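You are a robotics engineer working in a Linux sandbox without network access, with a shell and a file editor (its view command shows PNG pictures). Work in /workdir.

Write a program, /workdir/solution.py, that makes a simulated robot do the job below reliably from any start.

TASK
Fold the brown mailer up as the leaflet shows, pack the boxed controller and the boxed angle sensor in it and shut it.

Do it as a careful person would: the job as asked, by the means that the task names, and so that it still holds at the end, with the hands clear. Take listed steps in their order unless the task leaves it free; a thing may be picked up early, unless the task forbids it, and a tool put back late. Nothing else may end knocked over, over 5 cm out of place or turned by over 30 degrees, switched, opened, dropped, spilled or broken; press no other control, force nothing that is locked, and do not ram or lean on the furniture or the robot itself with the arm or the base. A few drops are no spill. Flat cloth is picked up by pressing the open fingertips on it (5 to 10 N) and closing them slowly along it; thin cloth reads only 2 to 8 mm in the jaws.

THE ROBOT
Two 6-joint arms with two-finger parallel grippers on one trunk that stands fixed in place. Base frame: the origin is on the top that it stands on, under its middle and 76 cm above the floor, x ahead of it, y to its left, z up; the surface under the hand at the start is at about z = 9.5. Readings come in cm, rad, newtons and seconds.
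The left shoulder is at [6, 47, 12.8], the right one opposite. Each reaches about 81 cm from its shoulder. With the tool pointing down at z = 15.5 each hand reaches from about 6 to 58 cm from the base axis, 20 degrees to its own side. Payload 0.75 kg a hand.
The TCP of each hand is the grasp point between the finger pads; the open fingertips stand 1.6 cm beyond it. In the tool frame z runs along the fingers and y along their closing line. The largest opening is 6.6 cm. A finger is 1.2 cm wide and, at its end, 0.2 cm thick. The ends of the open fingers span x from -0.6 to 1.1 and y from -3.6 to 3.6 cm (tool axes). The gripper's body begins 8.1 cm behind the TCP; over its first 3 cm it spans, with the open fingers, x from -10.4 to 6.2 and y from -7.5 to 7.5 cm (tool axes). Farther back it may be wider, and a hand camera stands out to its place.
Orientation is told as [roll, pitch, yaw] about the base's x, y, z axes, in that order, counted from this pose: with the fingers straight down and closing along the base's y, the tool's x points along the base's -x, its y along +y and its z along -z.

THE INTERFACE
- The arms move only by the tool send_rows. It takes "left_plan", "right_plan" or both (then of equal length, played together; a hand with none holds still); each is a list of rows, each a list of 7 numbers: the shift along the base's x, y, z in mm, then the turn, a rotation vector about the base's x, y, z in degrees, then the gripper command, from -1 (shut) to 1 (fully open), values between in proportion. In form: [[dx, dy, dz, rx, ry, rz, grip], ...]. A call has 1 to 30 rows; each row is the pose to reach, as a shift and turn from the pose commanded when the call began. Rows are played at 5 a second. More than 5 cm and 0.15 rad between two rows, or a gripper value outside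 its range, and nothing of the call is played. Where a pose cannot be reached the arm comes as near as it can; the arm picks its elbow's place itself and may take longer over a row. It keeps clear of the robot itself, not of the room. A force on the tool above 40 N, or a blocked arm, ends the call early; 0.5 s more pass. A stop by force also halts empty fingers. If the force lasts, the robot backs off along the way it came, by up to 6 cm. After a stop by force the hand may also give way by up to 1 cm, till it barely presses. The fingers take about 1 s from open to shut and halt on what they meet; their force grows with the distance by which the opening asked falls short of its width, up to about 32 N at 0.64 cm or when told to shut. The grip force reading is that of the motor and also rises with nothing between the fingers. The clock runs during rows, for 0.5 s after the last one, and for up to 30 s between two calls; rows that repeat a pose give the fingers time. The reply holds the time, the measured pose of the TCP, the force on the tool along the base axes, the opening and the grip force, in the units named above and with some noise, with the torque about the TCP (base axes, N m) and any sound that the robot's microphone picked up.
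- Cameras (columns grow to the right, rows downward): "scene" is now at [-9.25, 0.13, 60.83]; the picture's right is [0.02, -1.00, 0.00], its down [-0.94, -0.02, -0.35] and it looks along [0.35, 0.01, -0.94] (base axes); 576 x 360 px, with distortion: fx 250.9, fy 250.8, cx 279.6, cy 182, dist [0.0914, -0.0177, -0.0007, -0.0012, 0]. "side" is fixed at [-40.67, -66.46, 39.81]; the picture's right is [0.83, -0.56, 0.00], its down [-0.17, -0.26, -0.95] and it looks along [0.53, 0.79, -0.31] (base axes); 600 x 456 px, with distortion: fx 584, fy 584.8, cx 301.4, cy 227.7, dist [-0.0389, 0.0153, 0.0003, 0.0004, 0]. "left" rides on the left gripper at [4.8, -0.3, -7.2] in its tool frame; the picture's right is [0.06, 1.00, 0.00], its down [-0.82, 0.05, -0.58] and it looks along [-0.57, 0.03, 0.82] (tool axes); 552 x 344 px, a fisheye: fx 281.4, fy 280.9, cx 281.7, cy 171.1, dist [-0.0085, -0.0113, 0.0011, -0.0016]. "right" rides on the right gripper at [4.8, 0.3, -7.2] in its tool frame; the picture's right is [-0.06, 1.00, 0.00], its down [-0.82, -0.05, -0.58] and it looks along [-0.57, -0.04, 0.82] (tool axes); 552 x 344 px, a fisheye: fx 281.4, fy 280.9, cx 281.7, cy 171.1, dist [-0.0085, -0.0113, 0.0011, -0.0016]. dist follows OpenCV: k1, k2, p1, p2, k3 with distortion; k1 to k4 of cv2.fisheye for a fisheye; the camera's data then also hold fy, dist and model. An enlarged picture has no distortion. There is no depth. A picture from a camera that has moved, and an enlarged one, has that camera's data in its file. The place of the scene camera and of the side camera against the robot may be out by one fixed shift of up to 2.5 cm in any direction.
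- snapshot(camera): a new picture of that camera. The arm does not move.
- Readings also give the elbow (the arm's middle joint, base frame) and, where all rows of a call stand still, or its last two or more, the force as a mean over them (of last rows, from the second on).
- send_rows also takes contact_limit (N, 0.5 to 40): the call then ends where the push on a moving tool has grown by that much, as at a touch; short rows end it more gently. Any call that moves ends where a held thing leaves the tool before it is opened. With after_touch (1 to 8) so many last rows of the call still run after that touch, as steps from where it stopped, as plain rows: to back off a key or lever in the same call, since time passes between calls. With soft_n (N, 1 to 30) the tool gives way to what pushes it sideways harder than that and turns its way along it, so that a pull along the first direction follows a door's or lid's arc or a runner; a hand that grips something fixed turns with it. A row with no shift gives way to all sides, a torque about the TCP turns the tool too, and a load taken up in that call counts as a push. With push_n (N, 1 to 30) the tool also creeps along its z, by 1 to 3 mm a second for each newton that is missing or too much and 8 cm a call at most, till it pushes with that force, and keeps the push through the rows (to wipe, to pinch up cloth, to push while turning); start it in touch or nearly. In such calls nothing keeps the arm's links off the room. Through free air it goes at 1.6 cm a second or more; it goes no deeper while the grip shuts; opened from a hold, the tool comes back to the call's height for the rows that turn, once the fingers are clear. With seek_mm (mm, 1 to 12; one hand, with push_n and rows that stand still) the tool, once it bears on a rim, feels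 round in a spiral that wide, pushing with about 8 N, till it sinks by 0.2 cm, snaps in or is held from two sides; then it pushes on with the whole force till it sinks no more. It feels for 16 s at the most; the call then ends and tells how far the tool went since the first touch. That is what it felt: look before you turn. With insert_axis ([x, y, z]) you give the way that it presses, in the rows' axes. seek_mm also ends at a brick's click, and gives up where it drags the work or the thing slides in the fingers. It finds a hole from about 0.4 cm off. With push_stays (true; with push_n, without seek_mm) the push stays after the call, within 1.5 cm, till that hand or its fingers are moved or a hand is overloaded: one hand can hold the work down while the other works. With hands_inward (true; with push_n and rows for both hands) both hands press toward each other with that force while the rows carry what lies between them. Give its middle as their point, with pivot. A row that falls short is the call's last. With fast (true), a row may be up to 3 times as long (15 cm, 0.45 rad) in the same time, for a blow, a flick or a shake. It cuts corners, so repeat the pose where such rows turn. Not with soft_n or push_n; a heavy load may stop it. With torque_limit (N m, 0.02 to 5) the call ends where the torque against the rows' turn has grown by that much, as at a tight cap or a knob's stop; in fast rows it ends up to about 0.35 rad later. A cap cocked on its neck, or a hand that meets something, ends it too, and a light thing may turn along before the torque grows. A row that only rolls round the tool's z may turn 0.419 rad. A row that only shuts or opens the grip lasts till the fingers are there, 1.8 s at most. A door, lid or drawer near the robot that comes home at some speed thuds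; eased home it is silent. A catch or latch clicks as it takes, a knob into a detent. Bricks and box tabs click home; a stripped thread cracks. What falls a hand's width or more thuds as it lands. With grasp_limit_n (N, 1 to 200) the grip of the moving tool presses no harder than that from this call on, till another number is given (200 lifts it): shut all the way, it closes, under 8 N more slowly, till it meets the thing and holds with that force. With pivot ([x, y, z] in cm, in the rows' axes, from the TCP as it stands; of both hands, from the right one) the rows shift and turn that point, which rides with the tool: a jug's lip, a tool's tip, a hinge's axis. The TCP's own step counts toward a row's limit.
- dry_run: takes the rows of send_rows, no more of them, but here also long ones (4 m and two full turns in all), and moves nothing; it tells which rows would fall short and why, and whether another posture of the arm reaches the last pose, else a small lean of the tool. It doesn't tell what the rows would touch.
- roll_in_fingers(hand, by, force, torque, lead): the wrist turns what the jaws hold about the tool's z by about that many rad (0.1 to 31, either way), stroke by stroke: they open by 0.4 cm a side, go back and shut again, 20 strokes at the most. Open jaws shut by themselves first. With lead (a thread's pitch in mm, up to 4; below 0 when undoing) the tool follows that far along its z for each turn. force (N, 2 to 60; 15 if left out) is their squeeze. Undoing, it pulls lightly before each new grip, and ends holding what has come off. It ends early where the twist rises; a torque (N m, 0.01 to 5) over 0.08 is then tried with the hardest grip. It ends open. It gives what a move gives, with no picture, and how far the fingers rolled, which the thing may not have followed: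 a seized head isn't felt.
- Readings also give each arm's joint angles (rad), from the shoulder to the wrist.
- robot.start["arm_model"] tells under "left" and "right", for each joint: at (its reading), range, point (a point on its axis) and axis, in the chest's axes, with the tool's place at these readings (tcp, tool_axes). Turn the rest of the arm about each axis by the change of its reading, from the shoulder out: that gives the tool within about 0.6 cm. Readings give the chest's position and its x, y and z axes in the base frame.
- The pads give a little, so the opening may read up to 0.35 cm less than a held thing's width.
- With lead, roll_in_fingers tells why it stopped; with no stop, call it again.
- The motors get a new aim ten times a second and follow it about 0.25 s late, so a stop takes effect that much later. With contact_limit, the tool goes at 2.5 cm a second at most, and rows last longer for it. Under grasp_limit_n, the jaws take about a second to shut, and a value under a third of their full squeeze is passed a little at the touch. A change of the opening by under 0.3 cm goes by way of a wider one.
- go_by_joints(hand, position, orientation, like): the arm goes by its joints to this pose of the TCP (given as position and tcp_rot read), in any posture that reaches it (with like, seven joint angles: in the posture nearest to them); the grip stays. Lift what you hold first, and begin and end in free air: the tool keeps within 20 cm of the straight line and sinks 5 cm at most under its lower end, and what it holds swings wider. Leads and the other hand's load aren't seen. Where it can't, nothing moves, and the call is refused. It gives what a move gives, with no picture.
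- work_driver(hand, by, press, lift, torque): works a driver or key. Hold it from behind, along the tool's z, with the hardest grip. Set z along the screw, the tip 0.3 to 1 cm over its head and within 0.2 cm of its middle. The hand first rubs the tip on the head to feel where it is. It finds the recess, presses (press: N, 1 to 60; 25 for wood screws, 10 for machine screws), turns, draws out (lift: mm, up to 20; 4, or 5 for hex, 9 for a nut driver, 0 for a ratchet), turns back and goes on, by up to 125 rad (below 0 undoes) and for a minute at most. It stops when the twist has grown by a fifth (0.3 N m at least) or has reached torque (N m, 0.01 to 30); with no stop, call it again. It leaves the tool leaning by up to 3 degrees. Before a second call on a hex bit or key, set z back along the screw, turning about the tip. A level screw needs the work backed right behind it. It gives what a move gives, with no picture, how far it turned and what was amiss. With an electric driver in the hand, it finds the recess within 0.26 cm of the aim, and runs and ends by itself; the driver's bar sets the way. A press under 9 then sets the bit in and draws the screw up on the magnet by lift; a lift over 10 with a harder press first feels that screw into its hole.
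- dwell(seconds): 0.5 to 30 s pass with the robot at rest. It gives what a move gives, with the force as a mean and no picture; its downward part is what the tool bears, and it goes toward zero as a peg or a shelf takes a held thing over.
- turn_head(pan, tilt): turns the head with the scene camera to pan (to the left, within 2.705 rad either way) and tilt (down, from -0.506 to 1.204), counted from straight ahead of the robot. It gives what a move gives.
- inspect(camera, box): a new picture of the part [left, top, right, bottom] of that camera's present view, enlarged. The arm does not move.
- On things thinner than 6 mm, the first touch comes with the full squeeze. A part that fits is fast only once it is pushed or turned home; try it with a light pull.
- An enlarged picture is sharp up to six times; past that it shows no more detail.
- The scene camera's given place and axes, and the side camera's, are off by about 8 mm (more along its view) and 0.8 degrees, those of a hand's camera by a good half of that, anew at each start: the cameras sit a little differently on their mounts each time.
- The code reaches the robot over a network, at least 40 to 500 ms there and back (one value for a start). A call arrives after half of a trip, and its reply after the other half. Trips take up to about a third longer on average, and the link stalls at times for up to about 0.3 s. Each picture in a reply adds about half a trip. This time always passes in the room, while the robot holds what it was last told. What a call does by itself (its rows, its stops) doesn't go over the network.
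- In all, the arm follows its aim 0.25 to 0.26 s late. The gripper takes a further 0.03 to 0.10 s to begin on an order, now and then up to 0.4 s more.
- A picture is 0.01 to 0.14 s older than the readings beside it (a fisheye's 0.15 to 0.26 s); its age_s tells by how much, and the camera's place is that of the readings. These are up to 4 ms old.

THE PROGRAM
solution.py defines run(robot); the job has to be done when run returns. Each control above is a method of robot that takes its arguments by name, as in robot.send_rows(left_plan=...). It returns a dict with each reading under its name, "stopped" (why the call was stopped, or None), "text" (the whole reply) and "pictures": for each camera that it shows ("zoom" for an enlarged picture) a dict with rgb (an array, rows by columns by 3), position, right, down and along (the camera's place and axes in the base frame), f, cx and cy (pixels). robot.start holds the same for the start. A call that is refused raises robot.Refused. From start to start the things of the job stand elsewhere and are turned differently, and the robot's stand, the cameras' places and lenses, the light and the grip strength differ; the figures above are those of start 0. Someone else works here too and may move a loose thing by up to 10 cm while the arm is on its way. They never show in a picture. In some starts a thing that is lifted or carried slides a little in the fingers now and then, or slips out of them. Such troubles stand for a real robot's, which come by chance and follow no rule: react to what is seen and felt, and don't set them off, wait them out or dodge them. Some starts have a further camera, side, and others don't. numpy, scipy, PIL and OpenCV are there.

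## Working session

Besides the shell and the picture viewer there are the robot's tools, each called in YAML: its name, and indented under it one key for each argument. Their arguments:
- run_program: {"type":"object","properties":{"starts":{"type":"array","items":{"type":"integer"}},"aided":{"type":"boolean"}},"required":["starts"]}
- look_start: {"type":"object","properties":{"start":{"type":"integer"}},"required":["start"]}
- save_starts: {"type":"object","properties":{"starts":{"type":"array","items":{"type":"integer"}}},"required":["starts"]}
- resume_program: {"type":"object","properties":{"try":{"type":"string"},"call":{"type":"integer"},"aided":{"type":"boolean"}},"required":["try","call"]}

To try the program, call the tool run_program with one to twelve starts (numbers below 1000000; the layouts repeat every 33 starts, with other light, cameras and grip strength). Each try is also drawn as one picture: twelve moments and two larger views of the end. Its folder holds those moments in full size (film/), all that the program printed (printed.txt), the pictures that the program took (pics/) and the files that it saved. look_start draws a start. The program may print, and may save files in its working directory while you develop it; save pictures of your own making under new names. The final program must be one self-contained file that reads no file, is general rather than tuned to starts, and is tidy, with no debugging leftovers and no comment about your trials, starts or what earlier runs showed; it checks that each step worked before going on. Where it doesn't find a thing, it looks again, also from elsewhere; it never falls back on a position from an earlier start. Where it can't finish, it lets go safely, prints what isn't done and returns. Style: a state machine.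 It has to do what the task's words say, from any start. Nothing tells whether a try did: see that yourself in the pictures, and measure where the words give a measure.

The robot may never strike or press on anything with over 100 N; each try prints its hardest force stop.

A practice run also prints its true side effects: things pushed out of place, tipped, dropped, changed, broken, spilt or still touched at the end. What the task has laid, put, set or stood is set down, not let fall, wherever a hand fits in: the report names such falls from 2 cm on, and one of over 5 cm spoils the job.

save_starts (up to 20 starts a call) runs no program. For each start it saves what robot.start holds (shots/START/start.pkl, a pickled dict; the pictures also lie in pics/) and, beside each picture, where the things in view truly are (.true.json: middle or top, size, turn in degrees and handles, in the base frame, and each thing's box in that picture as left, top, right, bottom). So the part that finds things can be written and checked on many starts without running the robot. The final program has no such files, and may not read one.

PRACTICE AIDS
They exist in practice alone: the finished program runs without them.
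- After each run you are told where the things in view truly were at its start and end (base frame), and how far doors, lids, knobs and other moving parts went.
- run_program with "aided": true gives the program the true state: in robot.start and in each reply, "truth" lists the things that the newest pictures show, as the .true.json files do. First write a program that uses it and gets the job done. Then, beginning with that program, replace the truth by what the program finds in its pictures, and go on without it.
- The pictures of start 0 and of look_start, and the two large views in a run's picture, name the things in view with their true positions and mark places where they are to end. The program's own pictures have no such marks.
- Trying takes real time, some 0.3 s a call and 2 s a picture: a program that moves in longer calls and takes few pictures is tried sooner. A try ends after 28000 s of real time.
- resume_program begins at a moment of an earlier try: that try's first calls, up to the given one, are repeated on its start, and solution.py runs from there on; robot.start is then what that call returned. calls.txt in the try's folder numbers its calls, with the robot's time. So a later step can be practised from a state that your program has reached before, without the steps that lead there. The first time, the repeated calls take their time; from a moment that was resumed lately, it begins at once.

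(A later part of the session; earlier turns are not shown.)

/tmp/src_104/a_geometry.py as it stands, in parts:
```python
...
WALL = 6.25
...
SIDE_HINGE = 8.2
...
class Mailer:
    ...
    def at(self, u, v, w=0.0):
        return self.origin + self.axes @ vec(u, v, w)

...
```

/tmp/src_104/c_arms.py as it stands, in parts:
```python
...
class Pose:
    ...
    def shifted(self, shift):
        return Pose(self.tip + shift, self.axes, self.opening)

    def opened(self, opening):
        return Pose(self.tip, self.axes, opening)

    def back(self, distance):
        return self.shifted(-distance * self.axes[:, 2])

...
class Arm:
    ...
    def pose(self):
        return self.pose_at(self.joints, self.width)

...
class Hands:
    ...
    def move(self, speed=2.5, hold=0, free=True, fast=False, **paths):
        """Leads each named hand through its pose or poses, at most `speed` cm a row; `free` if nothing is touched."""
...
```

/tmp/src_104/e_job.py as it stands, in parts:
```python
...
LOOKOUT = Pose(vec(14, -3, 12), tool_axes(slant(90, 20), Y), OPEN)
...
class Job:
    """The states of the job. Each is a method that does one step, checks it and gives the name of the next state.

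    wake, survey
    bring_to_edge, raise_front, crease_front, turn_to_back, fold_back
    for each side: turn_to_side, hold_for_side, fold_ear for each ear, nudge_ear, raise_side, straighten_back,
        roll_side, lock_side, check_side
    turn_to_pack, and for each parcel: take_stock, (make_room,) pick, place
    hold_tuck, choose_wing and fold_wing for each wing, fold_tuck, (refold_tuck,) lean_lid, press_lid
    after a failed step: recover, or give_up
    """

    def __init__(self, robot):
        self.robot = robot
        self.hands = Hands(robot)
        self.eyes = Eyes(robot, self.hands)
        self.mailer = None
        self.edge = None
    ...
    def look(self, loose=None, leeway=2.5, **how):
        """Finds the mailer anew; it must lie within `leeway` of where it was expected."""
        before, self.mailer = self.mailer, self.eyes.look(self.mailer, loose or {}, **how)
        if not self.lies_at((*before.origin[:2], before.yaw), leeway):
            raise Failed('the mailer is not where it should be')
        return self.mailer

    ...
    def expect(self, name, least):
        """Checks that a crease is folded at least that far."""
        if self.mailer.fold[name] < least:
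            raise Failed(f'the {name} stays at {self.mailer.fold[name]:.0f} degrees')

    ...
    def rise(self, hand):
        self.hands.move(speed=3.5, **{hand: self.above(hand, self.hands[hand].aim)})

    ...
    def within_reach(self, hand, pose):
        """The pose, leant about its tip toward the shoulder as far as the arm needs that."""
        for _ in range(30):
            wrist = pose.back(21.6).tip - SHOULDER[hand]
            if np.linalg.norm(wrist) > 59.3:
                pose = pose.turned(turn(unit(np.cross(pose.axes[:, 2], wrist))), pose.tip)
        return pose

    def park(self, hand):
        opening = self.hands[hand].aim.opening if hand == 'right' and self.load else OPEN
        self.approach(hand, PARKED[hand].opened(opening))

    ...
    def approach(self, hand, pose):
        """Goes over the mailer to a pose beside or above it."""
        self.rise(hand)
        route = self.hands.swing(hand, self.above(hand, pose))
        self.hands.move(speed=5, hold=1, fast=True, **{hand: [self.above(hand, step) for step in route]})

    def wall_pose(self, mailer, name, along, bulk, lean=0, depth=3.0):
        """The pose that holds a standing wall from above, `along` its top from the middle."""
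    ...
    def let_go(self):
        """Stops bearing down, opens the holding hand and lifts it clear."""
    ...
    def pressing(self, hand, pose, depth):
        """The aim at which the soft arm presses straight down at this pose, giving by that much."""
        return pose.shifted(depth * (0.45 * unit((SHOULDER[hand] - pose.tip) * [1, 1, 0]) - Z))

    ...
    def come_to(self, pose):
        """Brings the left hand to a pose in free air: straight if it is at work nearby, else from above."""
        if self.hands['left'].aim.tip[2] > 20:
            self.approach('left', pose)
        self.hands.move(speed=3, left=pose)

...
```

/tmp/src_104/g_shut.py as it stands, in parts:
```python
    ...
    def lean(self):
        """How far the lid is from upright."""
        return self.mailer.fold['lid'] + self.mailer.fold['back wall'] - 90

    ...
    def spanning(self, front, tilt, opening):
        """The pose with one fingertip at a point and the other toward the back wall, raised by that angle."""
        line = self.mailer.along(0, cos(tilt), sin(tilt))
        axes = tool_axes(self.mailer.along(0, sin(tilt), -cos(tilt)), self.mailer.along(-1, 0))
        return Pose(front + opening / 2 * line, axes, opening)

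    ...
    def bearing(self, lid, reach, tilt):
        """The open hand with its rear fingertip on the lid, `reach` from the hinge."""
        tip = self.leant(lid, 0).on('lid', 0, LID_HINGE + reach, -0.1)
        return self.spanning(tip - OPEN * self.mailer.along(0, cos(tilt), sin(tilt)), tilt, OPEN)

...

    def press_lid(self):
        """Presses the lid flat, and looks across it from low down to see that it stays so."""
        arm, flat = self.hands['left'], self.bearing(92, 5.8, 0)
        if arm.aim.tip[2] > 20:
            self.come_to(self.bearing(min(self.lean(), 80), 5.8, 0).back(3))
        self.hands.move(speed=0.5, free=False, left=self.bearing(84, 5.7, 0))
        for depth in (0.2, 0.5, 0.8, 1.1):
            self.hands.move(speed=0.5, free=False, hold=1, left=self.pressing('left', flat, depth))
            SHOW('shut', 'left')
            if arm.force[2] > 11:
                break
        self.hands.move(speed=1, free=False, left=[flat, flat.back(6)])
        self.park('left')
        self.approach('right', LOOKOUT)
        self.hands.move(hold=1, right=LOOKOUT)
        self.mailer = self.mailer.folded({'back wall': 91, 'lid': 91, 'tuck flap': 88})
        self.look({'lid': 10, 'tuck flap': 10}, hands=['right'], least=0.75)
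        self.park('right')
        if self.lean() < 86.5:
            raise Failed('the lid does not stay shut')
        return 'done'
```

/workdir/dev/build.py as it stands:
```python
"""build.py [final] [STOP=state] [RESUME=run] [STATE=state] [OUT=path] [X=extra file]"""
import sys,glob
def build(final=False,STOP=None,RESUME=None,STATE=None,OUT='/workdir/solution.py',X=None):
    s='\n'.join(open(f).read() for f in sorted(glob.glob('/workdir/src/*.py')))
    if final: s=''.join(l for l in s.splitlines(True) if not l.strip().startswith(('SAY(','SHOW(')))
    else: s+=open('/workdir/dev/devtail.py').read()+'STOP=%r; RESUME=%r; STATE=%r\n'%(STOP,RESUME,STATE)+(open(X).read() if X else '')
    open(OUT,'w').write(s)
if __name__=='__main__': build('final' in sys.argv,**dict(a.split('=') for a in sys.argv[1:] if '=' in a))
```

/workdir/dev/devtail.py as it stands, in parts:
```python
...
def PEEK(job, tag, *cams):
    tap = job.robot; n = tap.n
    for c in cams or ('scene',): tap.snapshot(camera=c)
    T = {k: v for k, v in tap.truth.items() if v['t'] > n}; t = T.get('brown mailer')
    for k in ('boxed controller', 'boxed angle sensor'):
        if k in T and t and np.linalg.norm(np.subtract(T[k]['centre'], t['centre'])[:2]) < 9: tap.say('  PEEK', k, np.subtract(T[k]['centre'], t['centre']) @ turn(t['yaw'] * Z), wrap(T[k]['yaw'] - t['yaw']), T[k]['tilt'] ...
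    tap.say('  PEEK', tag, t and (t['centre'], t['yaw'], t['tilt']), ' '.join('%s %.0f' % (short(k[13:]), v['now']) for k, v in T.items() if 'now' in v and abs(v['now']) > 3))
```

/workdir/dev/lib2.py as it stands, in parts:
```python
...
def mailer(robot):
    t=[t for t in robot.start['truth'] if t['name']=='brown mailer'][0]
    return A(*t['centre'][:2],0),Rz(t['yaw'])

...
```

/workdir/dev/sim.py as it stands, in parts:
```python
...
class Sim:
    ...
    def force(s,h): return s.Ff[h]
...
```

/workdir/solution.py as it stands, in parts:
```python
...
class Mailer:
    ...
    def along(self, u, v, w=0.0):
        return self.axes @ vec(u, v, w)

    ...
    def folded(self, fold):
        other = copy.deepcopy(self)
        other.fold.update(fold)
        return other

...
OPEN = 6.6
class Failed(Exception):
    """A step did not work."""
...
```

```bash
cd /workdir && cat dev/devtail.py; grep -l "wall top" runs/099_start*/printed.txt; grep -n "STATE\|^==\|^--" runs/099_start107/printed.txt | head -40
```

```text
# ======== development harness (not part of the final program)
import pickle, glob, os, time, traceback
np.set_printoptions(precision=2, suppress=True, linewidth=170)
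class Tap:
    def __init__(s, r): s.r = r; s.start = r.start; s.Refused = r.Refused; s.t = r.start['time_s']; s.truth = {}; s.n = 0; s.f = open('log.txt', 'w'); s.note(r.start)
    def note(s, rep):
        s.t = rep['time_s'] + s.__dict__.get('dt', 0) if 'time_s' in rep else s.t
        if rep.get('truth') and rep.get('pictures'): s.truth.update({t['name']: dict(t, t=s.n) for t in rep['truth'] if 'boxed' in t['name'] or 'mailer' in t['name']})
        ex = [l for l in rep.get('text', '').split('\n') if l and not l.startswith(('left_', 'right_', 'time_s', 'chest', 'head', 'left joints', 'right joints', 'stops so'))]
        if ex and 'left_position' in rep: s.say('TEXT', ex)
    def say(s, *a): print('%.0f #%d' % (s.t, s.n), *a, file=s.f, flush=True)
    def __getattr__(s, k):
        def f(**a):
            s.n += 1; rep = getattr(s.r, k)(**a); s.note(rep); return rep
        return f
def short(n): return ''.join(w[0] for w in n.split()).upper() + ('i' if 'wing' in n else '')
def compare(tap, m, tag, since=0):
    T = {k: v for k, v in tap.truth.items() if v['t'] > since}; t = T.get('brown mailer')
    o = 'at %s yaw %.1f' % (m.origin, m.yaw) + (' err %s %.1f tilt %s' % (m.origin - t['centre'], wrap(m.yaw - t['yaw']), t['tilt']) if t else '')
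    for n, a in m.fold.items():
        b = T.get('brown mailer ' + n, {}).get('now')
        if abs(a) > 4 or (b is not None and abs(b) > 4): o += ' %s %.0f' % (short(n), a) + ('' if b is None else '/%.0f' % b)
    tap.say(tag, o)
def run(robot):
    tap = Tap(robot); job, state = Job(tap), 'wake'; S = {}; t0 = time.time(); G = globals(); os.makedirs('looks', exist_ok=True)
    def pack(): return copy.deepcopy((state, tap.n, {k: v for k, v in job.__dict__.items() if k not in ('robot', 'hands', 'eyes', 'find_inside')}, job.hands.arms, {k: v for k, v in job.eyes.__dict__.items() if k not in ('robot', 'hands') and not callable(v)}))
    class P(pickle.Pickler):
        def reducer_override(s, o): return (dict, ([('__c', type(o).__name__), ('d', {k: v for k, v in o.__dict__.items() if k not in ('layers', 'logs')})],)) if type(o).__name__ in ('Mailer', 'Arm', 'Pose', 'View', 'Parcel') else NotImplemented
    def thaw(o):
        if isinstance(o, dict) and '__c' in o: x = object.__new__(G[o['__c']]); x.__dict__.update(thaw(o['d'])); return x
        return {k: thaw(v) for k, v in o.items()} if isinstance(o, dict) else type(o)(thaw(v) for v in o) if isinstance(o, (list, tuple)) else o
    if tap.t > 0.2:
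        S = pickle.load(open(RESUME(robot) if callable(RESUME) else '/workdir/runs/%s/state.pkl' % RESUME.split('@')[0], 'rb')); k = min(S, key=lambda k: abs(k - tap.t) if callable(RESUME) else abs(S[k][1] - int(RESUME.split('@')[1]))); S = {a: thaw(b) for a, b in S.items() if a <= k}
        state, tap.n, a, arms, e = copy.deepcopy(S[k]); job.__dict__.update(a); job.hands.arms.update(arms); job.hands.holder = job.hold and job.hold[0]; job.tries = collections.Counter(job.tries); job.eyes.__dict__.update(e); state = STATE or state
        tap.say('resumed', k, state); tap.t = k if not callable(RESUME) else tap.t; tap.dt = tap.t - robot.start['time_s']
    G['SAY'] = tap.say
    def show(tag, *hs):
        for h in hs or HANDS:
            a = job.hands[h]; tap.say(' ', tag, h[0], 'tip', a.pose.tip, 'err', a.pose.tip - a.aim.tip, 'rot', turn_vector(a.pose.axes @ a.aim.axes.T), 'F', a.force, 'w', a.width)
    G['SHOW'] = show
    refine = job.eyes.refine
    def refined(m, views, *a, **k):
        r = refine(m, views, *a, **k); compare(tap, r[0], '  look %d %.2f' % r[1:3], tap.n - len(views) - 1)
        P(open('looks/%03d.pkl' % tap.n, 'wb')).dump(dict(prior=m, views=views, args=a, found=r[0], truth={k: v for k, v in tap.truth.items() if v['t'] >= tap.n - len(views)})); return r
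    job.eyes.refine = refined
    from_hand = job.eyes.from_hand
    def kept(hand):
        v = from_hand(hand); a = job.hands[hand].pose
        if state in ('pick', 'place'): P(open('looks/h%03d.pkl' % tap.n, 'wb')).dump(dict(view=v, pose=a, load=job.load, mailer=job.mailer))
        return v
    job.eyes.from_hand = kept
    find_inside = job.find_inside
    def told(name):
        r = find_inside(name); T = tap.truth; t = T.get('brown mailer'); k = 'boxed ' + name
        if t and k in T: tap.say('  true', name, np.subtract(T[k]['centre'], t['centre']) @ turn(t['yaw'] * Z), wrap(T[k]['yaw'] - t['yaw']), T[k]['tilt'])
        return r
    job.find_inside = told
    try:
        while state != 'done' and (state != STOP):
            S[tap.t] = pack(); tap.say('STATE', state)
            if hasattr(type(robot), 'keep'): robot.keep(tap.t, state)
            state = job.step(state) if hasattr(job, 'step') else getattr(job, state)()
        S[tap.t] = pack(); tap.say('END', state, 'cpu %.0f' % (time.time() - t0))
        if hasattr(type(robot), 'keep'): robot.keep(tap.t, state)
    except Exception:
        tb = traceback.format_exc().splitlines(); m = 'EXC %s | %s' % (tb[-1], ' > '.join(l.split('line ')[1].replace(', in ', ':') for l in tb if l.startswith('  File'))); tap.say(m); hasattr(type(robot), 'keep') or print(m)
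    finally:
        P(open('state.pkl', 'wb')).dump(S); tap.f.close()
def PEEK(job, tag, *cams):
    tap = job.robot; n = tap.n
    for c in cams or ('scene',): tap.snapshot(camera=c)
    T = {k: v for k, v in tap.truth.items() if v['t'] > n}; t = T.get('brown mailer')
    for k in ('boxed controller', 'boxed angle sensor'):
        if k in T and t and np.linalg.norm(np.subtract(T[k]['centre'], t['centre'])[:2]) < 9: tap.say('  PEEK', k, np.subtract(T[k]['centre'], t['centre']) @ turn(t['yaw'] * Z), wrap(T[k]['yaw'] - t['yaw']), T[k]['tilt'])
    tap.say('  PEEK', tag, t and (t['centre'], t['yaw'], t['tilt']), ' '.join('%s %.0f' % (short(k[13:]), v['now']) for k, v in T.items() if 'now' in v and abs(v['now']) > 3))
```

```bash
cd /workdir && for r in 089_start112 089_start115 089_start118 089_start120; do echo == $r; awk '/STATE/{st=$4} /look/{ if (match($0,/LWT [-0-9]+\/[-0-9]+/)) { a=substr($0,RSTART,RLENGTH); f=""; if (match($0,/ FW [-0-9]+\/[-0-9]+/)) f=substr($0,RSTART,RLENGTH); b=""; if (match($0,/ BW [-0-9]+\/[-0-9]+/)) b=substr($0,RSTART,RLENGTH); r=""; if (match($0,/RWT [-0-9]+\/[-0-9]+/)) r=substr($0,RSTART,RLENGTH); i=""; if (match($0,/LIW [-0-9]+\/[-0-9]+/)) i=substr($0,RSTART,RLENGTH); if (st!=last) print $2,st,a,i,r,f,b; last=st } }' runs/$r/log.txt | sed -E 's/[-0-9]+\///g' | awk 'NR<=9 || /press_lid|take_stock/' | uniq -f1 | head -12; done
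```

```text
== 089_start112
#164 check_side LWT 93 LIW 86   
#167 turn_to_side LWT 93 LIW 86   
#179 hold_for_side LWT 90 LIW 89   FW 88  BW 84
#192 fold_ear LWT 92 LIW 89   FW 88 
#208 raise_side LWT 92 LIW 88   FW 88  BW 84
#255 place LWT 87 LIW 92 RWT 94  FW 88  BW 85
#268 make_room LWT 87 LIW 92 RWT 94  FW 88  BW 84
#290 place LWT 87 LIW 92 RWT 94  FW 88  BW 84
#303 hold_tuck LWT 87  RWT 94   BW 84
#371 press_lid LWT 87 LIW 93   FW 87  BW 91
== 089_start115
#154 check_side LWT 89 LIW 90   FW 88 
#157 turn_to_side LWT 89 LIW 90   FW 88 
#169 hold_for_side LWT 87 LIW 92   FW 88  BW 85
#182 fold_ear LWT 87 LIW 94   FW 88 
#204 raise_side LWT 87 LIW 93   FW 88  BW 85
#269 place LWT 84 LIW 95 RWT 95  FW 87  BW 85
#282 make_room LWT 84 LIW 95 RWT 95  FW 87  BW 85
#304 place LWT 84 LIW 95 RWT 95  FW 87  BW 85
#317 hold_tuck LWT 84  RWT 95   BW 85
#384 press_lid LWT 84 LIW 95    BW 91
== 089_start118
#154 check_side LWT 92 LIW 87   
#157 turn_to_side LWT 92 LIW 87   
#169 hold_for_side LWT 91 LIW 88   FW 88  BW 84
#182 fold_ear LWT 89 LIW 91   FW 88 
#204 raise_side LWT 90 LIW 91   FW 88  BW 84
#251 place LWT 88 LIW 92 RWT 90  FW 87  BW 84
#264 make_room LWT 88 LIW 92 RWT 90  FW 87  BW 84
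#298 place LWT 88 LIW 92 RWT 90  FW 87  BW 84
#311 hold_tuck LWT 88  RWT 90   BW 84
#378 press_lid LWT 87 LIW 92    BW 91
== 089_start120
#154 check_side LWT 83 LIW 96   FW 88 
#157 turn_to_side LWT 83 LIW 96   FW 88 
#169 hold_for_side LWT 83 LIW 96   FW 88  BW 85
#182 fold_ear LWT 83 LIW 97   FW 88 
#198 raise_side LWT 82 LIW 98   FW 88  BW 85
#245 place LWT 81 LIW 98 RWT 95  FW 88  BW 85
#258 make_room LWT 81 LIW 98 RWT 95  FW 88  BW 85
#280 place LWT 81 LIW 98 RWT 95  FW 88  BW 85
#293 hold_tuck LWT 81  RWT 95   BW 85
#360 press_lid LWT 81 LIW 98    BW 91
```

```bash
cd /workdir && python3 - <<'E'
import sys; sys.path.insert(0,'dev'); from ed import Ed
e=Ed('src/e_job.py')
e("""        over = top.shifted(1.5 * Z)
        self.hands.move(speed=1.5, free=False, left=[arm.pose.opened(3), over.opened(3)])
        self.hands.move(hold=2, left=over)
        self.hands.move(speed=0.5, free=False, hold=2, left=top.shifted(-0.5 * Z))
        SHOW('pressed', 'left')
        self.hands.move(free=False, left=[over, over.back(4)])
        self.rise('left')
        if self.hold:
            self.let_go()
            self.park('right')
        return 'check_side'
""","""        self.hands.move(speed=1.5, free=False, left=[arm.pose.opened(3), top.shifted(1.5 * Z).opened(3)])
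        self.press_home('left', top)
        if self.hold:
            self.let_go()
            self.park('right')
        return 'check_side'

    def press_home(self, hand, top):
        \"\"\"Presses on the top of a doubled wall, and lifts the hand clear.\"\"\"
        over = top.shifted(1.5 * Z)
        self.hands.move(hold=2, **{hand: self.within_reach(hand, over)})
        self.hands.move(speed=0.5, free=False, hold=2, **{hand: self.within_reach(hand, top.shifted(-0.5 * Z))})
        SHOW('pressed', hand)
        self.hands.move(free=False, **{hand: [self.within_reach(hand, pose) for pose in (over, over.back(4))]})
        self.rise(hand)
""")
e("""        if self.side == 'right':
            return 'turn_to_pack'
        self.side = 'right'
        self.hands.heard = ''
        return 'turn_to_side'
""","""        if self.side == 'right':
            return 'reseat_left'
        self.side = 'right'
        self.hands.heard = ''
        return 'turn_to_side'

    def reseat_left(self):
        \"\"\"Presses the left wall home once more, since it has served as the handle while the right one was folded.\"\"\"
        top = self.wall_pose(self.mailer, 'left outer wall', -1.5, -1, 0, -0.1).shifted(self.mailer.along(0.1, 0))
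        self.approach('right', self.within_reach('right', top.back(4)))
        self.look()
        top = self.wall_pose(self.mailer, 'left outer wall', -1.5, -1, 0, -0.1).shifted(self.mailer.along(0.1, 0))
        self.press_home('right', top)
        self.park('right')
        self.look({'left outer wall': 10})
        self.expect('left outer wall', 78)
        return 'turn_to_pack'
""")
E
grep -n "^SIDES" src/*.py; cat > /tmp/x_peek.py <<'E'
_ph = Job.press_home
def press_home(self, hand, top):
    PEEK(self, 'before press ' + hand); _ph(self, hand, top); PEEK(self, 'after press ' + hand)
Job.press_home = press_home
E
python3 dev/build.py X=/tmp/x_peek.py STOP=take_stock && python3 -m py_compile solution.py; sed -n '/def move/,/^    def /p' src/c_arms.py
```

```text
src/a_geometry.py:68:SIDES = {'left': -1, 'right': 1}
    def move(self, speed=2.5, hold=0, free=True, fast=False, **paths):
        """Leads each named hand through its pose or poses, at most `speed` cm a row; `free` if nothing is touched."""
        paths = {hand: path if isinstance(path, list) else [path] for hand, path in paths.items()}
        rows = {hand: [self.arms[hand].aim] for hand in paths}
        for i in range(max(map(len, paths.values()))):
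            legs = {hand: (rows[hand][-1], path[min(i, len(path) - 1)]) for hand, path in paths.items()}
            count = max(max(a.steps_to(b, speed, 12 if fast else 5.5), abs(b.opening - a.opening) / 1.5, 0.5)
                        for a, b in legs.values())
            count = int(np.ceil(count - 1e-6))
            for hand, (a, b) in legs.items():
                rows[hand] += [a.toward(b, (k + 1) / count) for k in range(count)]
        rows = {hand: poses[1:] + poses[-1:] * hold for hand, poses in rows.items()}
        for hand, poses in rows.items():
            copy.copy(self.arms[hand]).plan(poses)
        first, count = 0, len(next(iter(rows.values())))
        aims = {hand: [arm.aim] * count for hand, arm in self.arms.items()}
        for _ in range(25):
            played = self.play({hand: poses[first:first + 30] for hand, poses in rows.items()}, free, fast)
            first += played
            if first >= count:
                return
            if played < 30:
                rows = {**aims, **rows}
        raise Failed('the move was stopped again and again')

    def play(self, rows, free, fast):
```

run_program:
  starts: [223,225,230,229]
  aided: true

```text
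start 223: the program ran to its end; ended at 500 s after 263 calls; force stops 0; side effects: none; picture: runs/105_start223/film.png
truly, at the start (base frame, cm): brown mailer middle [9.7, 19.6, 0.1], turned -77.0 degrees; boxed controller middle [13.7, -15.7, 1.4], turned -95.0 degrees; brown mailer inside top [10.1, 19.7, 0.3], turned -77.0 degrees; boxed angle sensor middle [5.0, -14.9, 1.4], turned -95.0 degrees; white motor wire middle [43.4, -46.7, 12.9]; yellow motor wire middle [43.8, -47.4, 12.4]; black sensor wire middle [46.6, -51.9, 15.7]; white sensor cable middle [36.1, -49.7, 11.2]; motor rig middle [45.3, -36.4, 20.3], turned -90.0 degrees; black crocodile clip middle [36.7, -39.5, 12.6], turned -90.0 degrees; wire-frame motor driver middle [42.6, -41.3, 11.4], turned -90.0 degrees; black crocodile clip middle [39.6, -37.1, 13.3], turned -90.0 degrees; black test lead middle [31.9, -44.3, 11.1]; yellow pointer middle [38.7, -34.0, 14.1], turned to 97.0 degrees (shut 0.0, open 140.0); long rod middle [46.8, -52.4, 32.3], turned to 97.0 degrees (shut 0.0, open 97.0); tyre dial middle [39.0, -33.7, 11.9], turned -90.0 degrees
truly, at the end (base frame, cm): brown mailer middle [13.1, 11.9, 0.1], turned 20.0 degrees; boxed controller middle [13.7, -15.7, 1.4], turned -95.0 degrees; brown mailer inside top [13.0, 12.2, 0.3], turned 20.0 degrees; boxed angle sensor middle [5.0, -14.9, 1.4], turned -95.0 degrees; brown mailer tuck flap middle [11.0, 17.8, 18.6], turned to -0.2 degrees (shut 90.0, open 0.0); brown mailer right lid wing middle [20.1, 20.6, 11.1], turned to 0.2 degrees (shut 90.0, open 0.0); red motor switch middle [28.8, -21.0, 11.8], turned to 12.0 degrees (shut -12.0, open 12.0); black switch box middle [28.8, -21.0, 10.5],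 turned -90.0 degrees; brown mailer lid middle [11.1, 17.3, 11.1], turned to 1.3 degrees (shut 90.0, open 0.0); brown mailer right wall top middle [20.6, 14.6, 6.4], turned to 89.5 degrees (shut 90.0, open 0.0); grey spares tray middle [9.5, -15.3, 0.5], turned -95.0 degrees; brown mailer right back ear middle [19.5, 17.4, 3.3], turned to 89.4 degrees (shut 90.0, open 0.0); red battery lead middle [34.3, -5.0, 12.0]; brown mailer back wall middle [11.4, 16.7, 3.3], turned to 84.6 degrees (shut 90.0, open 0.0); brown mailer right outer wall middle [20.9, 14.7, 3.3], turned to 89.5 degrees (shut 90.0, open 0.0); brown mailer right inner wall middle [20.3, 14.5, 3.3], turned to 89.8 degrees (shut 90.0, open 0.0)
truly, parts that move: yellow pointer turns from 0 (shut) to 140 (open) degrees: 97 at the start, 97 to 97 on the way, 97 at the end; long rod turns from 0 (shut) to 97 (open) degrees: 97 at the start, 97 to 97 on the way, 97 at the end; red motor switch turns from -12 (shut) to 12 (open) degrees: 12 at the start, 12 to 12 on the way, 12 at the end; brown mailer left lid wing turns from 90 (shut) to 0 (open) degrees: 0 at the start, 0 to 1.4 on the way, 1.2 at the end; brown mailer left back ear turns from 90 (shut) to 0 (open) degrees: 0 at the start, -50.4 to 155.6 on the way, 89.4 at the end; brown mailer back wall turns from 90 (shut) to 0 (open) degrees: -0 at the start, -0 to 157.5 on the way, 84.6 at the end; brown mailer lid turns from 90 (shut) to 0 (open) degrees: -0 at the start, -1.1 to 9.8 on the way, 1.3 at the end; brown mailer left outer wall turns from 90 (shut) to 0 (open) degrees: -0 at the start, -0.1 to 91.4 on the way, 89.6 at the end

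start 225: the program ran to its end; ended at 471 s after 244 calls; force stops 0; side effects: none; picture: runs/105_start225/film.png
truly, at the start (base frame, cm): brown mailer middle [1.9, 20.2, 0.1], turned -61.0 degrees; boxed controller middle [5.5, -17.4, 1.4], turned -10.0 degrees; brown mailer inside top [2.2, 20.3, 0.3], turned -61.0 degrees; boxed angle sensor middle [3.9, -25.9, 1.4], turned -10.0 degrees; white sensor cable middle [31.1, -49.7, 11.2]; black test lead middle [26.9, -44.3, 11.1]; black crocodile clip middle [31.7, -39.5, 12.6], turned -90.0 degrees; white motor wire middle [38.4, -46.7, 12.9]; yellow motor wire middle [38.8, -47.4, 12.4]; black crocodile clip middle [34.6, -37.1, 13.3], turned -90.0 degrees; wire-frame motor driver middle [37.6, -41.3, 11.4], turned -90.0 degrees; black sensor wire middle [41.6, -51.9, 15.7]; yellow pointer middle [33.7, -34.0, 14.1], turned to 97.0 degrees (shut 0.0, open 140.0); motor rig middle [40.3, -36.4, 20.3], turned -90.0 degrees; tyre dial middle [34.0, -33.7, 11.9], turned -90.0 degrees; red supply lead middle [25.0, -35.0, 10.1]
truly, at the end (base frame, cm): brown mailer middle [13.0, 12.0, 0.1], turned 21.0 degrees; boxed controller middle [5.5, -17.4, 1.4], turned -10.0 degrees; brown mailer inside top [12.9, 12.4, 0.3], turned 21.0 degrees; boxed angle sensor middle [3.9, -25.9, 1.4], turned -10.0 degrees; red motor switch middle [23.8, -21.0, 11.8], turned to 12.0 degrees (shut -12.0, open 12.0); brown mailer tuck flap middle [10.7, 18.3, 18.5], turned to -1.0 degrees (shut 90.0, open 0.0); black switch box middle [23.8, -21.0, 10.5], turned -90.0 degrees; brown mailer right lid wing middle [19.8, 21.0, 11.1], turned to 0.3 degrees (shut 90.0, open 0.0); brown mailer lid middle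 [10.9, 17.6, 11.1], turned to 1.4 degrees (shut 90.0, open 0.0); red battery lead middle [29.3, -5.0, 12.0]; black battery lead middle [35.1, -22.7, 13.5]; red crocodile clip middle [35.9, -7.8, 20.3], turned -85.0 degrees; red supply lead middle [25.0, -35.0, 10.1]; brown mailer right wall top middle [20.5, 14.8, 6.4], turned to 91.6 degrees (shut 90.0, open 0.0); grey spares tray middle [4.7, -21.5, 0.5], turned -10.0 degrees; brown mailer right back ear middle [19.4, 17.7, 3.3], turned to 89.4 degrees (shut 90.0, open 0.0)
truly, parts that move: yellow pointer turns from 0 (shut) to 140 (open) degrees: 97 at the start, 97 to 97 on the way, 97 at the end; red motor switch turns from -12 (shut) to 12 (open) degrees: 12 at the start, 12 to 12 on the way, 12 at the end; brown mailer tuck flap turns from 90 (shut) to 0 (open) degrees: -0 at the start, -2.2 to 3.8 on the way, -1 at the end; brown mailer lid turns from 90 (shut) to 0 (open) degrees: -0 at the start, -0.9 to 9.3 on the way, 1.4 at the end; brown mailer left lid wing turns from 90 (shut) to 0 (open) degrees: 0 at the start, 0 to 1.4 on the way, 1.2 at the end; brown mailer back wall turns from 90 (shut) to 0 (open) degrees: -0 at the start, -0 to 157.2 on the way, 83.5 at the end; brown mailer left back ear turns from 90 (shut) to 0 (open) degrees: 0 at the start, -48.3 to 156.3 on the way, 89.4 at the end; brown mailer left outer wall turns from 90 (shut) to 0 (open) degrees: -0 at the start, -0.1 to 91.2 on the way, 89.5 at the end

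start 230: the program ran to its end; ended at 496 s after 244 calls; force stops 0; side effects: none; picture: runs/105_start230/film.png
truly, at the start (base frame, cm): brown mailer middle [6.8, 23.8, 0.1], turned -120.0 degrees; boxed controller middle [3.8, -26.1, 1.4], turned -178.0 degrees; brown mailer inside top [7.1, 23.6, 0.3], turned -120.0 degrees; boxed angle sensor middle [3.5, -17.4, 1.4], turned -178.0 degrees; white motor wire middle [43.4, -46.7, 12.9]; yellow motor wire middle [43.8, -47.4, 12.4]; black sensor wire middle [46.6, -51.9, 15.7]; white sensor cable middle [36.1, -49.7, 11.2]; motor rig middle [45.3, -36.4, 20.3], turned -90.0 degrees; black crocodile clip middle [36.7, -39.5, 12.6], turned -90.0 degrees; wire-frame motor driver middle [42.6, -41.3, 11.4], turned -90.0 degrees; black crocodile clip middle [39.6, -37.1, 13.3], turned -90.0 degrees; black test lead middle [31.9, -44.3, 11.1]; yellow pointer middle [38.7, -34.0, 14.1], turned to 97.0 degrees (shut 0.0, open 140.0); long rod middle [46.8, -52.4, 32.3], turned to 97.0 degrees (shut 0.0, open 97.0); tyre dial middle [39.0, -33.7, 11.9], turned -90.0 degrees
truly, at the end (base frame, cm): brown mailer middle [12.8, 11.6, 0.1], turned 21.0 degrees; boxed controller middle [3.8, -26.1, 1.4], turned -178.0 degrees; brown mailer inside top [12.7, 12.0, 0.3], turned 21.0 degrees; boxed angle sensor middle [3.5, -17.4, 1.4], turned -178.0 degrees; brown mailer tuck flap middle [10.4, 17.7, 18.6], turned to -1.0 degrees (shut 90.0, open 0.0); brown mailer right lid wing middle [19.6, 20.5, 11.1], turned to 0.4 degrees (shut 90.0, open 0.0); red motor switch middle [28.8, -21.0, 11.8], turned to 12.0 degrees (shut -12.0, open 12.0); black switch box middle [28.8, -21.0, 10.5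], turned -90.0 degrees; brown mailer lid middle [10.7, 17.1, 11.1], turned to 1.4 degrees (shut 90.0, open 0.0); brown mailer right wall top middle [20.2, 14.5, 6.4], turned to 93.7 degrees (shut 90.0, open 0.0); brown mailer right back ear middle [19.1, 17.4, 3.3], turned to 89.4 degrees (shut 90.0, open 0.0); red battery lead middle [34.3, -5.0, 12.0]; grey spares tray middle [3.7, -21.9, 0.5], turned -178.0 degrees; red supply lead middle [30.0, -35.0, 10.1]; brown mailer right outer wall middle [20.5, 14.6, 3.3], turned to 89.5 degrees (shut 90.0, open 0.0); brown mailer back wall middle [10.9, 16.5, 3.3], turned to 84.3 degrees (shut 90.0, open 0.0)
truly, parts that move: yellow pointer turns from 0 (shut) to 140 (open) degrees: 97 at the start, 97 to 97 on the way, 97 at the end; long rod turns from 0 (shut) to 97 (open) degrees: 97 at the start, 97 to 97 on the way, 97 at the end; red motor switch turns from -12 (shut) to 12 (open) degrees: 12 at the start, 12 to 12 on the way, 12 at the end; brown mailer left back ear turns from 90 (shut) to 0 (open) degrees: 0 at the start, -51.5 to 157 on the way, 89.4 at the end; brown mailer left outer wall turns from 90 (shut) to 0 (open) degrees: -0 at the start, -0 to 91.2 on the way, 89.5 at the end; brown mailer left wall top turns from 90 (shut) to 0 (open) degrees: -0 at the start, -0.5 to 97.1 on the way, 85.2 at the end; brown mailer left lid wing turns from 90 (shut) to 0 (open) degrees: 0 at the start, 0 to 1.4 on the way, 1.2 at the end; brown mailer left inner wall turns from 90 (shut) to 0 (open) degrees: -0 at the start, -0 to 101.9 on the way, 94.1 at the end

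start 229: the program ran to its end; ended at 451 s after 243 calls; force stops 0; side effects: none; picture: runs/105_start229/film.png
truly, at the start (base frame, cm): brown mailer middle [4.6, 21.8, 0.1], turned -79.0 degrees; boxed controller middle [10.6, -26.7, 1.4], turned 134.0 degrees; brown mailer inside top [4.9, 21.9, 0.3], turned -79.0 degrees; boxed angle sensor middle [16.8, -20.6, 1.4], turned 134.0 degrees; red battery lead middle [34.3, -5.0, 12.0]; red crocodile clip middle [40.9, -7.8, 20.3], turned -85.0 degrees; lead battery middle [44.3, -8.1, 14.9], turned -85.0 degrees; red motor switch middle [28.8, -21.0, 11.8], turned to 12.0 degrees (shut -12.0, open 12.0); black switch box middle [28.8, -21.0, 10.5], turned -90.0 degrees; black battery lead middle [40.1, -22.7, 13.5]; mailer leaflet middle [49.6, 30.9, 13.3], turned -86.0 degrees; grey usb cable middle [49.0, -1.1, 4.1]; grey usb plug middle [47.6, -19.5, 11.7], turned 75.0 degrees; brown mailer right lid wing middle [21.9, 15.4, 0.1], turned to 0.0 degrees (shut 90.0, open 0.0); brown mailer right back ear middle [14.1, 13.4, 0.1], turned to 0.0 degrees (shut 90.0, open 0.0); loose-ended white wire middle [40.4, -27.4, 12.0]
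truly, at the end (base frame, cm): brown mailer middle [12.8, 11.7, 0.1], turned 19.0 degrees; boxed controller middle [10.6, -26.7, 1.4], turned 134.0 degrees; brown mailer inside top [12.6, 12.1, 0.3], turned 19.0 degrees; boxed angle sensor middle [16.8, -20.6, 1.4], turned 134.0 degrees; brown mailer tuck flap middle [10.5, 18.0, 18.5], turned to -0.7 degrees (shut 90.0, open 0.0); brown mailer right lid wing middle [19.7, 20.5, 11.1], turned to 0.1 degrees (shut 90.0, open 0.0); red motor switch middle [28.8, -21.0, 11.8], turned to 12.0 degrees (shut -12.0, open 12.0); black switch box middle [28.8, -21.0, 10.5], turned -90.0 degrees; brown mailer lid middle [10.8, 17.3, 11.1], turned to 0.8 degrees (shut 90.0, open 0.0); grey spares tray middle [13.6, -23.8, 0.5], turned 134.0 degrees; brown mailer right wall top middle [20.3, 14.3, 6.4], turned to 92.7 degrees (shut 90.0, open 0.0); brown mailer right back ear middle [19.2, 17.2, 3.3], turned to 89.4 degrees (shut 90.0, open 0.0); red battery lead middle [34.3, -5.0, 12.0]; red supply lead middle [30.0, -35.0, 10.1]; brown mailer back wall middle [11.0, 16.6, 3.2], turned to 83.9 degrees (shut 90.0, open 0.0); brown mailer right outer wall middle [20.5, 14.4, 3.3], turned to 89.5 degrees (shut 90.0, open 0.0)
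truly, parts that move: red motor switch turns from -12 (shut) to 12 (open) degrees: 12 at the start, 12 to 12 on the way, 12 at the end; brown mailer right lid wing turns from 90 (shut) to 0 (open) degrees: 0 at the start, 0 to 0.1 on the way, 0.1 at the end; brown mailer right back ear turns from 90 (shut) to 0 (open) degrees: 0 at the start, -47.8 to 164.3 on the way, 89.4 at the end; brown mailer right inner wall turns from 90 (shut) to 0 (open) degrees: -0 at the start, -1.6 to 101.6 on the way, 86.6 at the end; brown mailer right wall top turns from 90 (shut) to 0 (open) degrees: -0 at the start, -1.8 to 93.4 on the way, 92.7 at the end; brown mailer right outer wall turns from 90 (shut) to 0 (open) degrees: -0 at the start, -6.7 to 90.4 on the way, 89.5 at the end; brown mailer left lid wing turns from 90 (shut) to 0 (open) degrees: 0 at the start, 0 to 1.4 on the way, 1.2 at the end; brown mailer lid turns from 90 (shut) to 0 (open) degrees: -0 at the start, -0.6 to 9.5 on the way, 0.8 at the end
```

```bash
cd /workdir && for s in 223 225 230 229; do echo == $s; grep -E "PEEK (before|after)|pressed|FAILED|EXC" runs/105_start$s/log.txt | cut -c1-230; done
```

```text
== 223
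303 #160   PEEK before press left ([9.6, 17.1, 0.1], -14.0, 0) LBE 89 LOW 90 LWT 83 LIW 96 LFE 89 FW 88 RBE -19
307 #162   pressed l tip [ 1.31 16.55  6.51] err [ 0.1  -0.18  0.56] rot [-0.96 -0.18  0.  ] F [ 0.9 -0.1  7. ] w 0.0
310 #165   PEEK after press left ([9.5, 17.1, 0.1], -14.0, 0) BW 84 LIW 96 LFE 89 FW 88 RBE -19
450 #233   PEEK before press left ([11.0, 10.5, 0.1], 152.0, 0) BW 85 LWT 82 LIW 98 FW 86 RBE 89 ROW 90 RFE 89 RWT 84 RIW 96
454 #235   pressed l tip [ 3.81 13.76  6.7 ] err [ 0.   -0.39  0.75] rot [-1.28  0.98  0.4 ] F [ 1.4  3.4 11.3] w 0.02
457 #238   PEEK after press left ([11.1, 10.4, 0.1], 152.0, 0) FW 86 RBE 89 ROW 90 RFE 89 RWT 90 RIW 90
462 #243   PEEK before press right ([11.1, 10.4, 0.1], 152.0, 0) LBE 89 BW 85 LOW 90 LWT 82 LIW 98 LFE 89 FW 86
466 #245   pressed r tip [18.62  8.54  6.85] err [0.03 0.3  0.9 ] rot [0.23 1.3  0.02] F [ 3.  10.5  1.7] w 0.02
468 #248   PEEK after press right ([11.1, 10.4, 0.1], 152.0, 0) LBE 89 BW 85 LOW 90 LWT 82 LIW 98 LFE 89 FW 86
== 225
282 #140   PEEK before press left ([9.6, 16.7, 0.1], -12.0, 0) LBE 89 LOW 90 LWT 84 RBE -18 LIW 96 FW 89 LFE 89
286 #142   pressed l tip [ 1.3  16.62  6.42] err [ 0.05 -0.13  0.47] rot [-0.66 -0.02 -0.22] F [ 0.9  1.1 11.7] w 0.01
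288 #145   PEEK after press left ([9.6, 16.7, 0.1], -12.0, 0) BW 83 RBE -18 LIW 89 FW 89 LFE 89
422 #214   PEEK before press left ([10.7, 10.0, 0.1], 154.0, 0) BW 84 LWT 86 RBE 89 FW 88 ROW 90 RFE 89 RWT 84 RIW 96
426 #216   pressed l tip [ 3.78 13.69  6.58] err [ 0.18 -0.46  0.63] rot [-1.14  0.41  0.67] F [ 3.8  6.  17.7] w 0.0
429 #219   PEEK after press left ([10.6, 10.0, 0.1], 154.0, 0) RBE 89 ROW 90 RFE 89 RWT 92 RIW 88
434 #224   PEEK before press right ([10.6, 10.0, 0.1], 154.0, 0) BW 84 LBE 89 LOW 90 LWT 86 LIW 93 FW 88 LFE 89
438 #226   pressed r tip [17.75  8.38  6.08] err [-0.31  0.11  0.13] rot [0.61 0.39 0.2 ] F [2.3 8.1 0.7] w 0.0
440 #229   PEEK after press right ([10.6, 10.0, 0.1], 154.0, 0) BW 84 LBE 89 LOW 90 LWT 86 LIW 93 FW 88 LFE 89
== 230
290 #140   PEEK before press left ([9.4, 17.0, 0.3], -12.0, 2) LBE 89 LOW 90 LWT 83 LIW 96 FW 86 LFE 89 RBE -20
294 #142   pressed l tip [ 1.06 16.66  6.5 ] err [-0.09 -0.36  0.55] rot [-1.35 -0.02 -0.03] F [-0.6 -2.7  9.3] w 0.02
297 #145   PEEK after press left ([9.4, 17.1, 0.4], -12.0, 2) LIW 89 BW 84 FW 88 LFE 89 RBE -20
445 #214   PEEK before press left ([10.7, 10.1, 0.1], 154.0, 0) LWT 85 LIW 94 BW 84 FW 88 ROW 90 RBE 89 RFE 89 RWT 84 RIW 95
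450 #216   pressed l tip [ 3.81 13.63  6.67] err [ 0.19 -0.44  0.71] rot [-1.09  0.27  0.54] F [ 1.6  4.5 14.4] w 0.03
453 #219   PEEK after press left ([10.6, 10.0, 0.1], 154.0, 0) FW 88 ROW 90 RBE 89 RFE 89 RWT 94 RIW 86
458 #224   PEEK before press right ([10.6, 10.0, 0.1], 154.0, 0) LBE 89 LOW 90 LWT 85 LIW 94 BW 84 FW 88 LFE 89 RWT 94
462 #226   pressed r tip [17.81  8.1   6.19] err [-0.27  0.03  0.24] rot [0.53 0.51 0.09] F [1.8 8.5 0.9] w 0.01
465 #229   PEEK after press right ([10.6, 10.0, 0.1], 154.0, 0) LBE 89 LOW 90 LWT 85 LIW 94 BW 84 FW 88 LFE 89 RWT 94
== 229
268 #139   PEEK before press left ([9.6, 17.2, 0.1], -13.0, 0) RBE -18 LBE 89 LOW 90 LWT 82 LFE 89 FW 88 LIW 97
272 #141   pressed l tip [ 1.66 17.08  6.31] err [ 0.25 -0.18  0.36] rot [-0.73 -0.39 -0.04] F [ 1.1 -0.8  8.3] w 0.0
274 #144   PEEK after press left ([9.6, 17.2, 0.1], -13.0, 0) RBE -18 BW 84 LFE 89 FW 88 LIW 87
404 #213   PEEK before press left ([10.9, 9.7, 0.1], 152.0, 0) RBE 89 BW 84 LWT 88 FW 87 LIW 91 ROW 90 RFE 89 RWT 83 RIW 96
408 #215   pressed l tip [ 4.4  13.49  6.46] err [ 0.29 -0.44  0.51] rot [-1.02  0.21  0.52] F [ 2.2  4.5 12. ] w 0.02
410 #218   PEEK after press left ([10.9, 9.8, 0.1], 152.0, 0) RBE 90 FW 87 ROW 90 RFE 90 RWT 93 RIW 87
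415 #223   PEEK before press right ([10.9, 9.8, 0.1], 152.0, 0) LBE 89 BW 84 LOW 90 LWT 88 LFE 89 FW 87 LIW 91 RWT 93
419 #225   pressed r tip [18.06  7.65  6.32] err [-0.27 -0.02  0.37] rot [ 0.79  0.44 -0.02] F [1.5 5.4 9. ] w 0.01
421 #228   PEEK after press right ([10.8, 9.8, 0.1], 152.0, 0) LBE 89 BW 84 LOW 90 LWT 90 LFE 89 FW 87 LIW 90 RWT 93
```

```bash
cd /workdir && cp /tmp/src_104/e_job.py src/e_job.py && python3 - <<'E'
import sys; sys.path.insert(0,'dev'); from ed import Ed
e=Ed('src/g_shut.py')
e('''    def press_lid(self):
        """Presses the lid flat, and looks across it from low down to see that it stays so."""
        arm, flat = self.hands['left'], self.bearing(92, 5.8, 0)
        if arm.aim.tip[2] > 20:
            self.come_to(self.bearing(min(self.lean(), 80), 5.8, 0).back(3))
        self.hands.move(speed=0.5, free=False, left=self.bearing(84, 5.7, 0))
        for depth in (0.2, 0.5, 0.8, 1.1):
            self.hands.move(speed=0.5, free=False, hold=1, left=self.pressing('left', flat, depth))
            SHOW('shut', 'left')
            if arm.force[2] > 11:
                break
        self.hands.move(speed=1, free=False, left=[flat, flat.back(6)])
        self.park('left')
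        self.approach('right', LOOKOUT)
''','''    def press_home(self, pose):
        """The left hand presses down at this pose until it feels a firm push, lifts off and parks."""
        for depth in (0.2, 0.5, 0.8, 1.1):
            self.hands.move(speed=0.5, free=False, hold=1, left=self.pressing('left', pose, depth))
            SHOW('home', 'left')
            if self.hands['left'].force[2] > 11:
                break
        self.hands.move(speed=1, free=False, left=[pose, pose.back(6)])
        self.park('left')

    def press_lid(self):
        """Presses the lid flat."""
        if self.hands['left'].aim.tip[2] > 20:
            self.come_to(self.bearing(min(self.lean(), 80), 5.8, 0).back(3))
        self.hands.move(speed=0.5, free=False, left=self.bearing(84, 5.7, 0))
        self.press_home(self.bearing(92, 5.8, 0))
        self.mailer = self.mailer.folded({'back wall': 91, 'lid': 91, 'tuck flap': 88})
        self.check_lid()
        return 'seat_wall'

    def seat_wall(self):
        """Presses the left wall home once more, since it has served as a handle."""
        top = self.mailer.at(0.3 - SIDE_HINGE, -OPEN / 2, WALL)
        self.come_to(self.spanning(top + 1.5 * Z, 0, OPEN))
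        self.press_home(self.spanning(top, 0, OPEN))
        self.check_lid()
        return 'done'

    def check_lid(self):
        """Looks across the lid from low down to see that it stays flat."""
        self.approach('right', LOOKOUT)
''')
e('''        self.hands.move(hold=1, right=LOOKOUT)
        self.mailer = self.mailer.folded({'back wall': 91, 'lid': 91, 'tuck flap': 88})
''','''        self.hands.move(hold=1, right=LOOKOUT)
''')
e('''            raise Failed('the lid does not stay shut')
        return 'done'
''','''            raise Failed('the lid does not stay shut')
''')
e=Ed('src/e_job.py')
e("(refold_tuck,) lean_lid, press_lid\n","(refold_tuck,) lean_lid, press_lid, seat_wall\n")
E
grep -n "^WALL\|^CARD\|^SIDE_HINGE\|^HALF" src/a_geometry.py; cat > /tmp/x_peek.py <<'E'
_sw = Job.seat_wall
def seat_wall(self):
    PEEK(self, 'before seat'); r = _sw(self); PEEK(self, 'after seat'); return r
Job.seat_wall = seat_wall
E
python3 dev/build.py X=/tmp/x_peek.py && python3 -m py_compile solution.py; tail -45 src/g_shut.py
```

```text
59:CARD = 0.2
60:HALF_DEPTH = 4.85
61:WALL = 6.25
63:SIDE_HINGE = 8.2
        SAY('  lag', lag)
        steps = ((48, 112), (54, 113), (60, 111), (66, 103), (72, 95))
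        self.hands.move(speed=0.4, free=False, hold=1, left=[self.astride(*step).shifted(lag) for step in steps])
        SHOW('entered')
        self.hands.move(right=self.backstop().back(6))
        steps = ((77, 5.3, 6), (81, 5.5, 2))
        self.hands.move(speed=0.3, free=False, left=[self.bearing(*step).shifted(lag) for step in steps])
        return 'press_lid'

    def press_home(self, pose):
        """The left hand presses down at this pose until it feels a firm push, lifts off and parks."""
        for depth in (0.2, 0.5, 0.8, 1.1):
            self.hands.move(speed=0.5, free=False, hold=1, left=self.pressing('left', pose, depth))
            SHOW('home', 'left')
            if self.hands['left'].force[2] > 11:
                break
        self.hands.move(speed=1, free=False, left=[pose, pose.back(6)])
        self.park('left')

    def press_lid(self):
        """Presses the lid flat."""
        if self.hands['left'].aim.tip[2] > 20:
            self.come_to(self.bearing(min(self.lean(), 80), 5.8, 0).back(3))
        self.hands.move(speed=0.5, free=False, left=self.bearing(84, 5.7, 0))
        self.press_home(self.bearing(92, 5.8, 0))
        self.mailer = self.mailer.folded({'back wall': 91, 'lid': 91, 'tuck flap': 88})
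        self.check_lid()
        return 'seat_wall'

    def seat_wall(self):
        """Presses the left wall home once more, since it has served as a handle."""
        top = self.mailer.at(0.3 - SIDE_HINGE, -OPEN / 2, WALL)
        self.come_to(self.spanning(top + 1.5 * Z, 0, OPEN))
        self.press_home(self.spanning(top, 0, OPEN))
        self.check_lid()
        return 'done'

    def check_lid(self):
        """Looks across the lid from low down to see that it stays flat."""
        self.approach('right', LOOKOUT)
        self.hands.move(hold=1, right=LOOKOUT)
        self.look({'lid': 10, 'tuck flap': 10}, hands=['right'], least=0.75)
        self.park('right')
        if self.lean() < 86.5:
            raise Failed('the lid does not stay shut')
```

run_program:
  starts: [223,225,230,222]
  aided: true

```text
start 223: the simulator could not run this start; take another

start 225: the simulator could not run this start; take another

start 230: the simulator could not run this start; take another

start 222: the simulator could not run this start; take another
```

```bash
cd /workdir && for s in 223 225 230 222; do echo == $s; grep -E "PEEK (before|after)|home|FAILED|EXC" runs/106_start$s/log.txt | cut -c1-230; done
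```

```text
== 223
== 225
== 230
== 222
53 #33 FAILED bring_to_edge the move was stopped: stopped in row 8 (left hand): the force on the tool passed its limit at 40 N (the readings are from after the stop); the commanded pose is now the measured one
```

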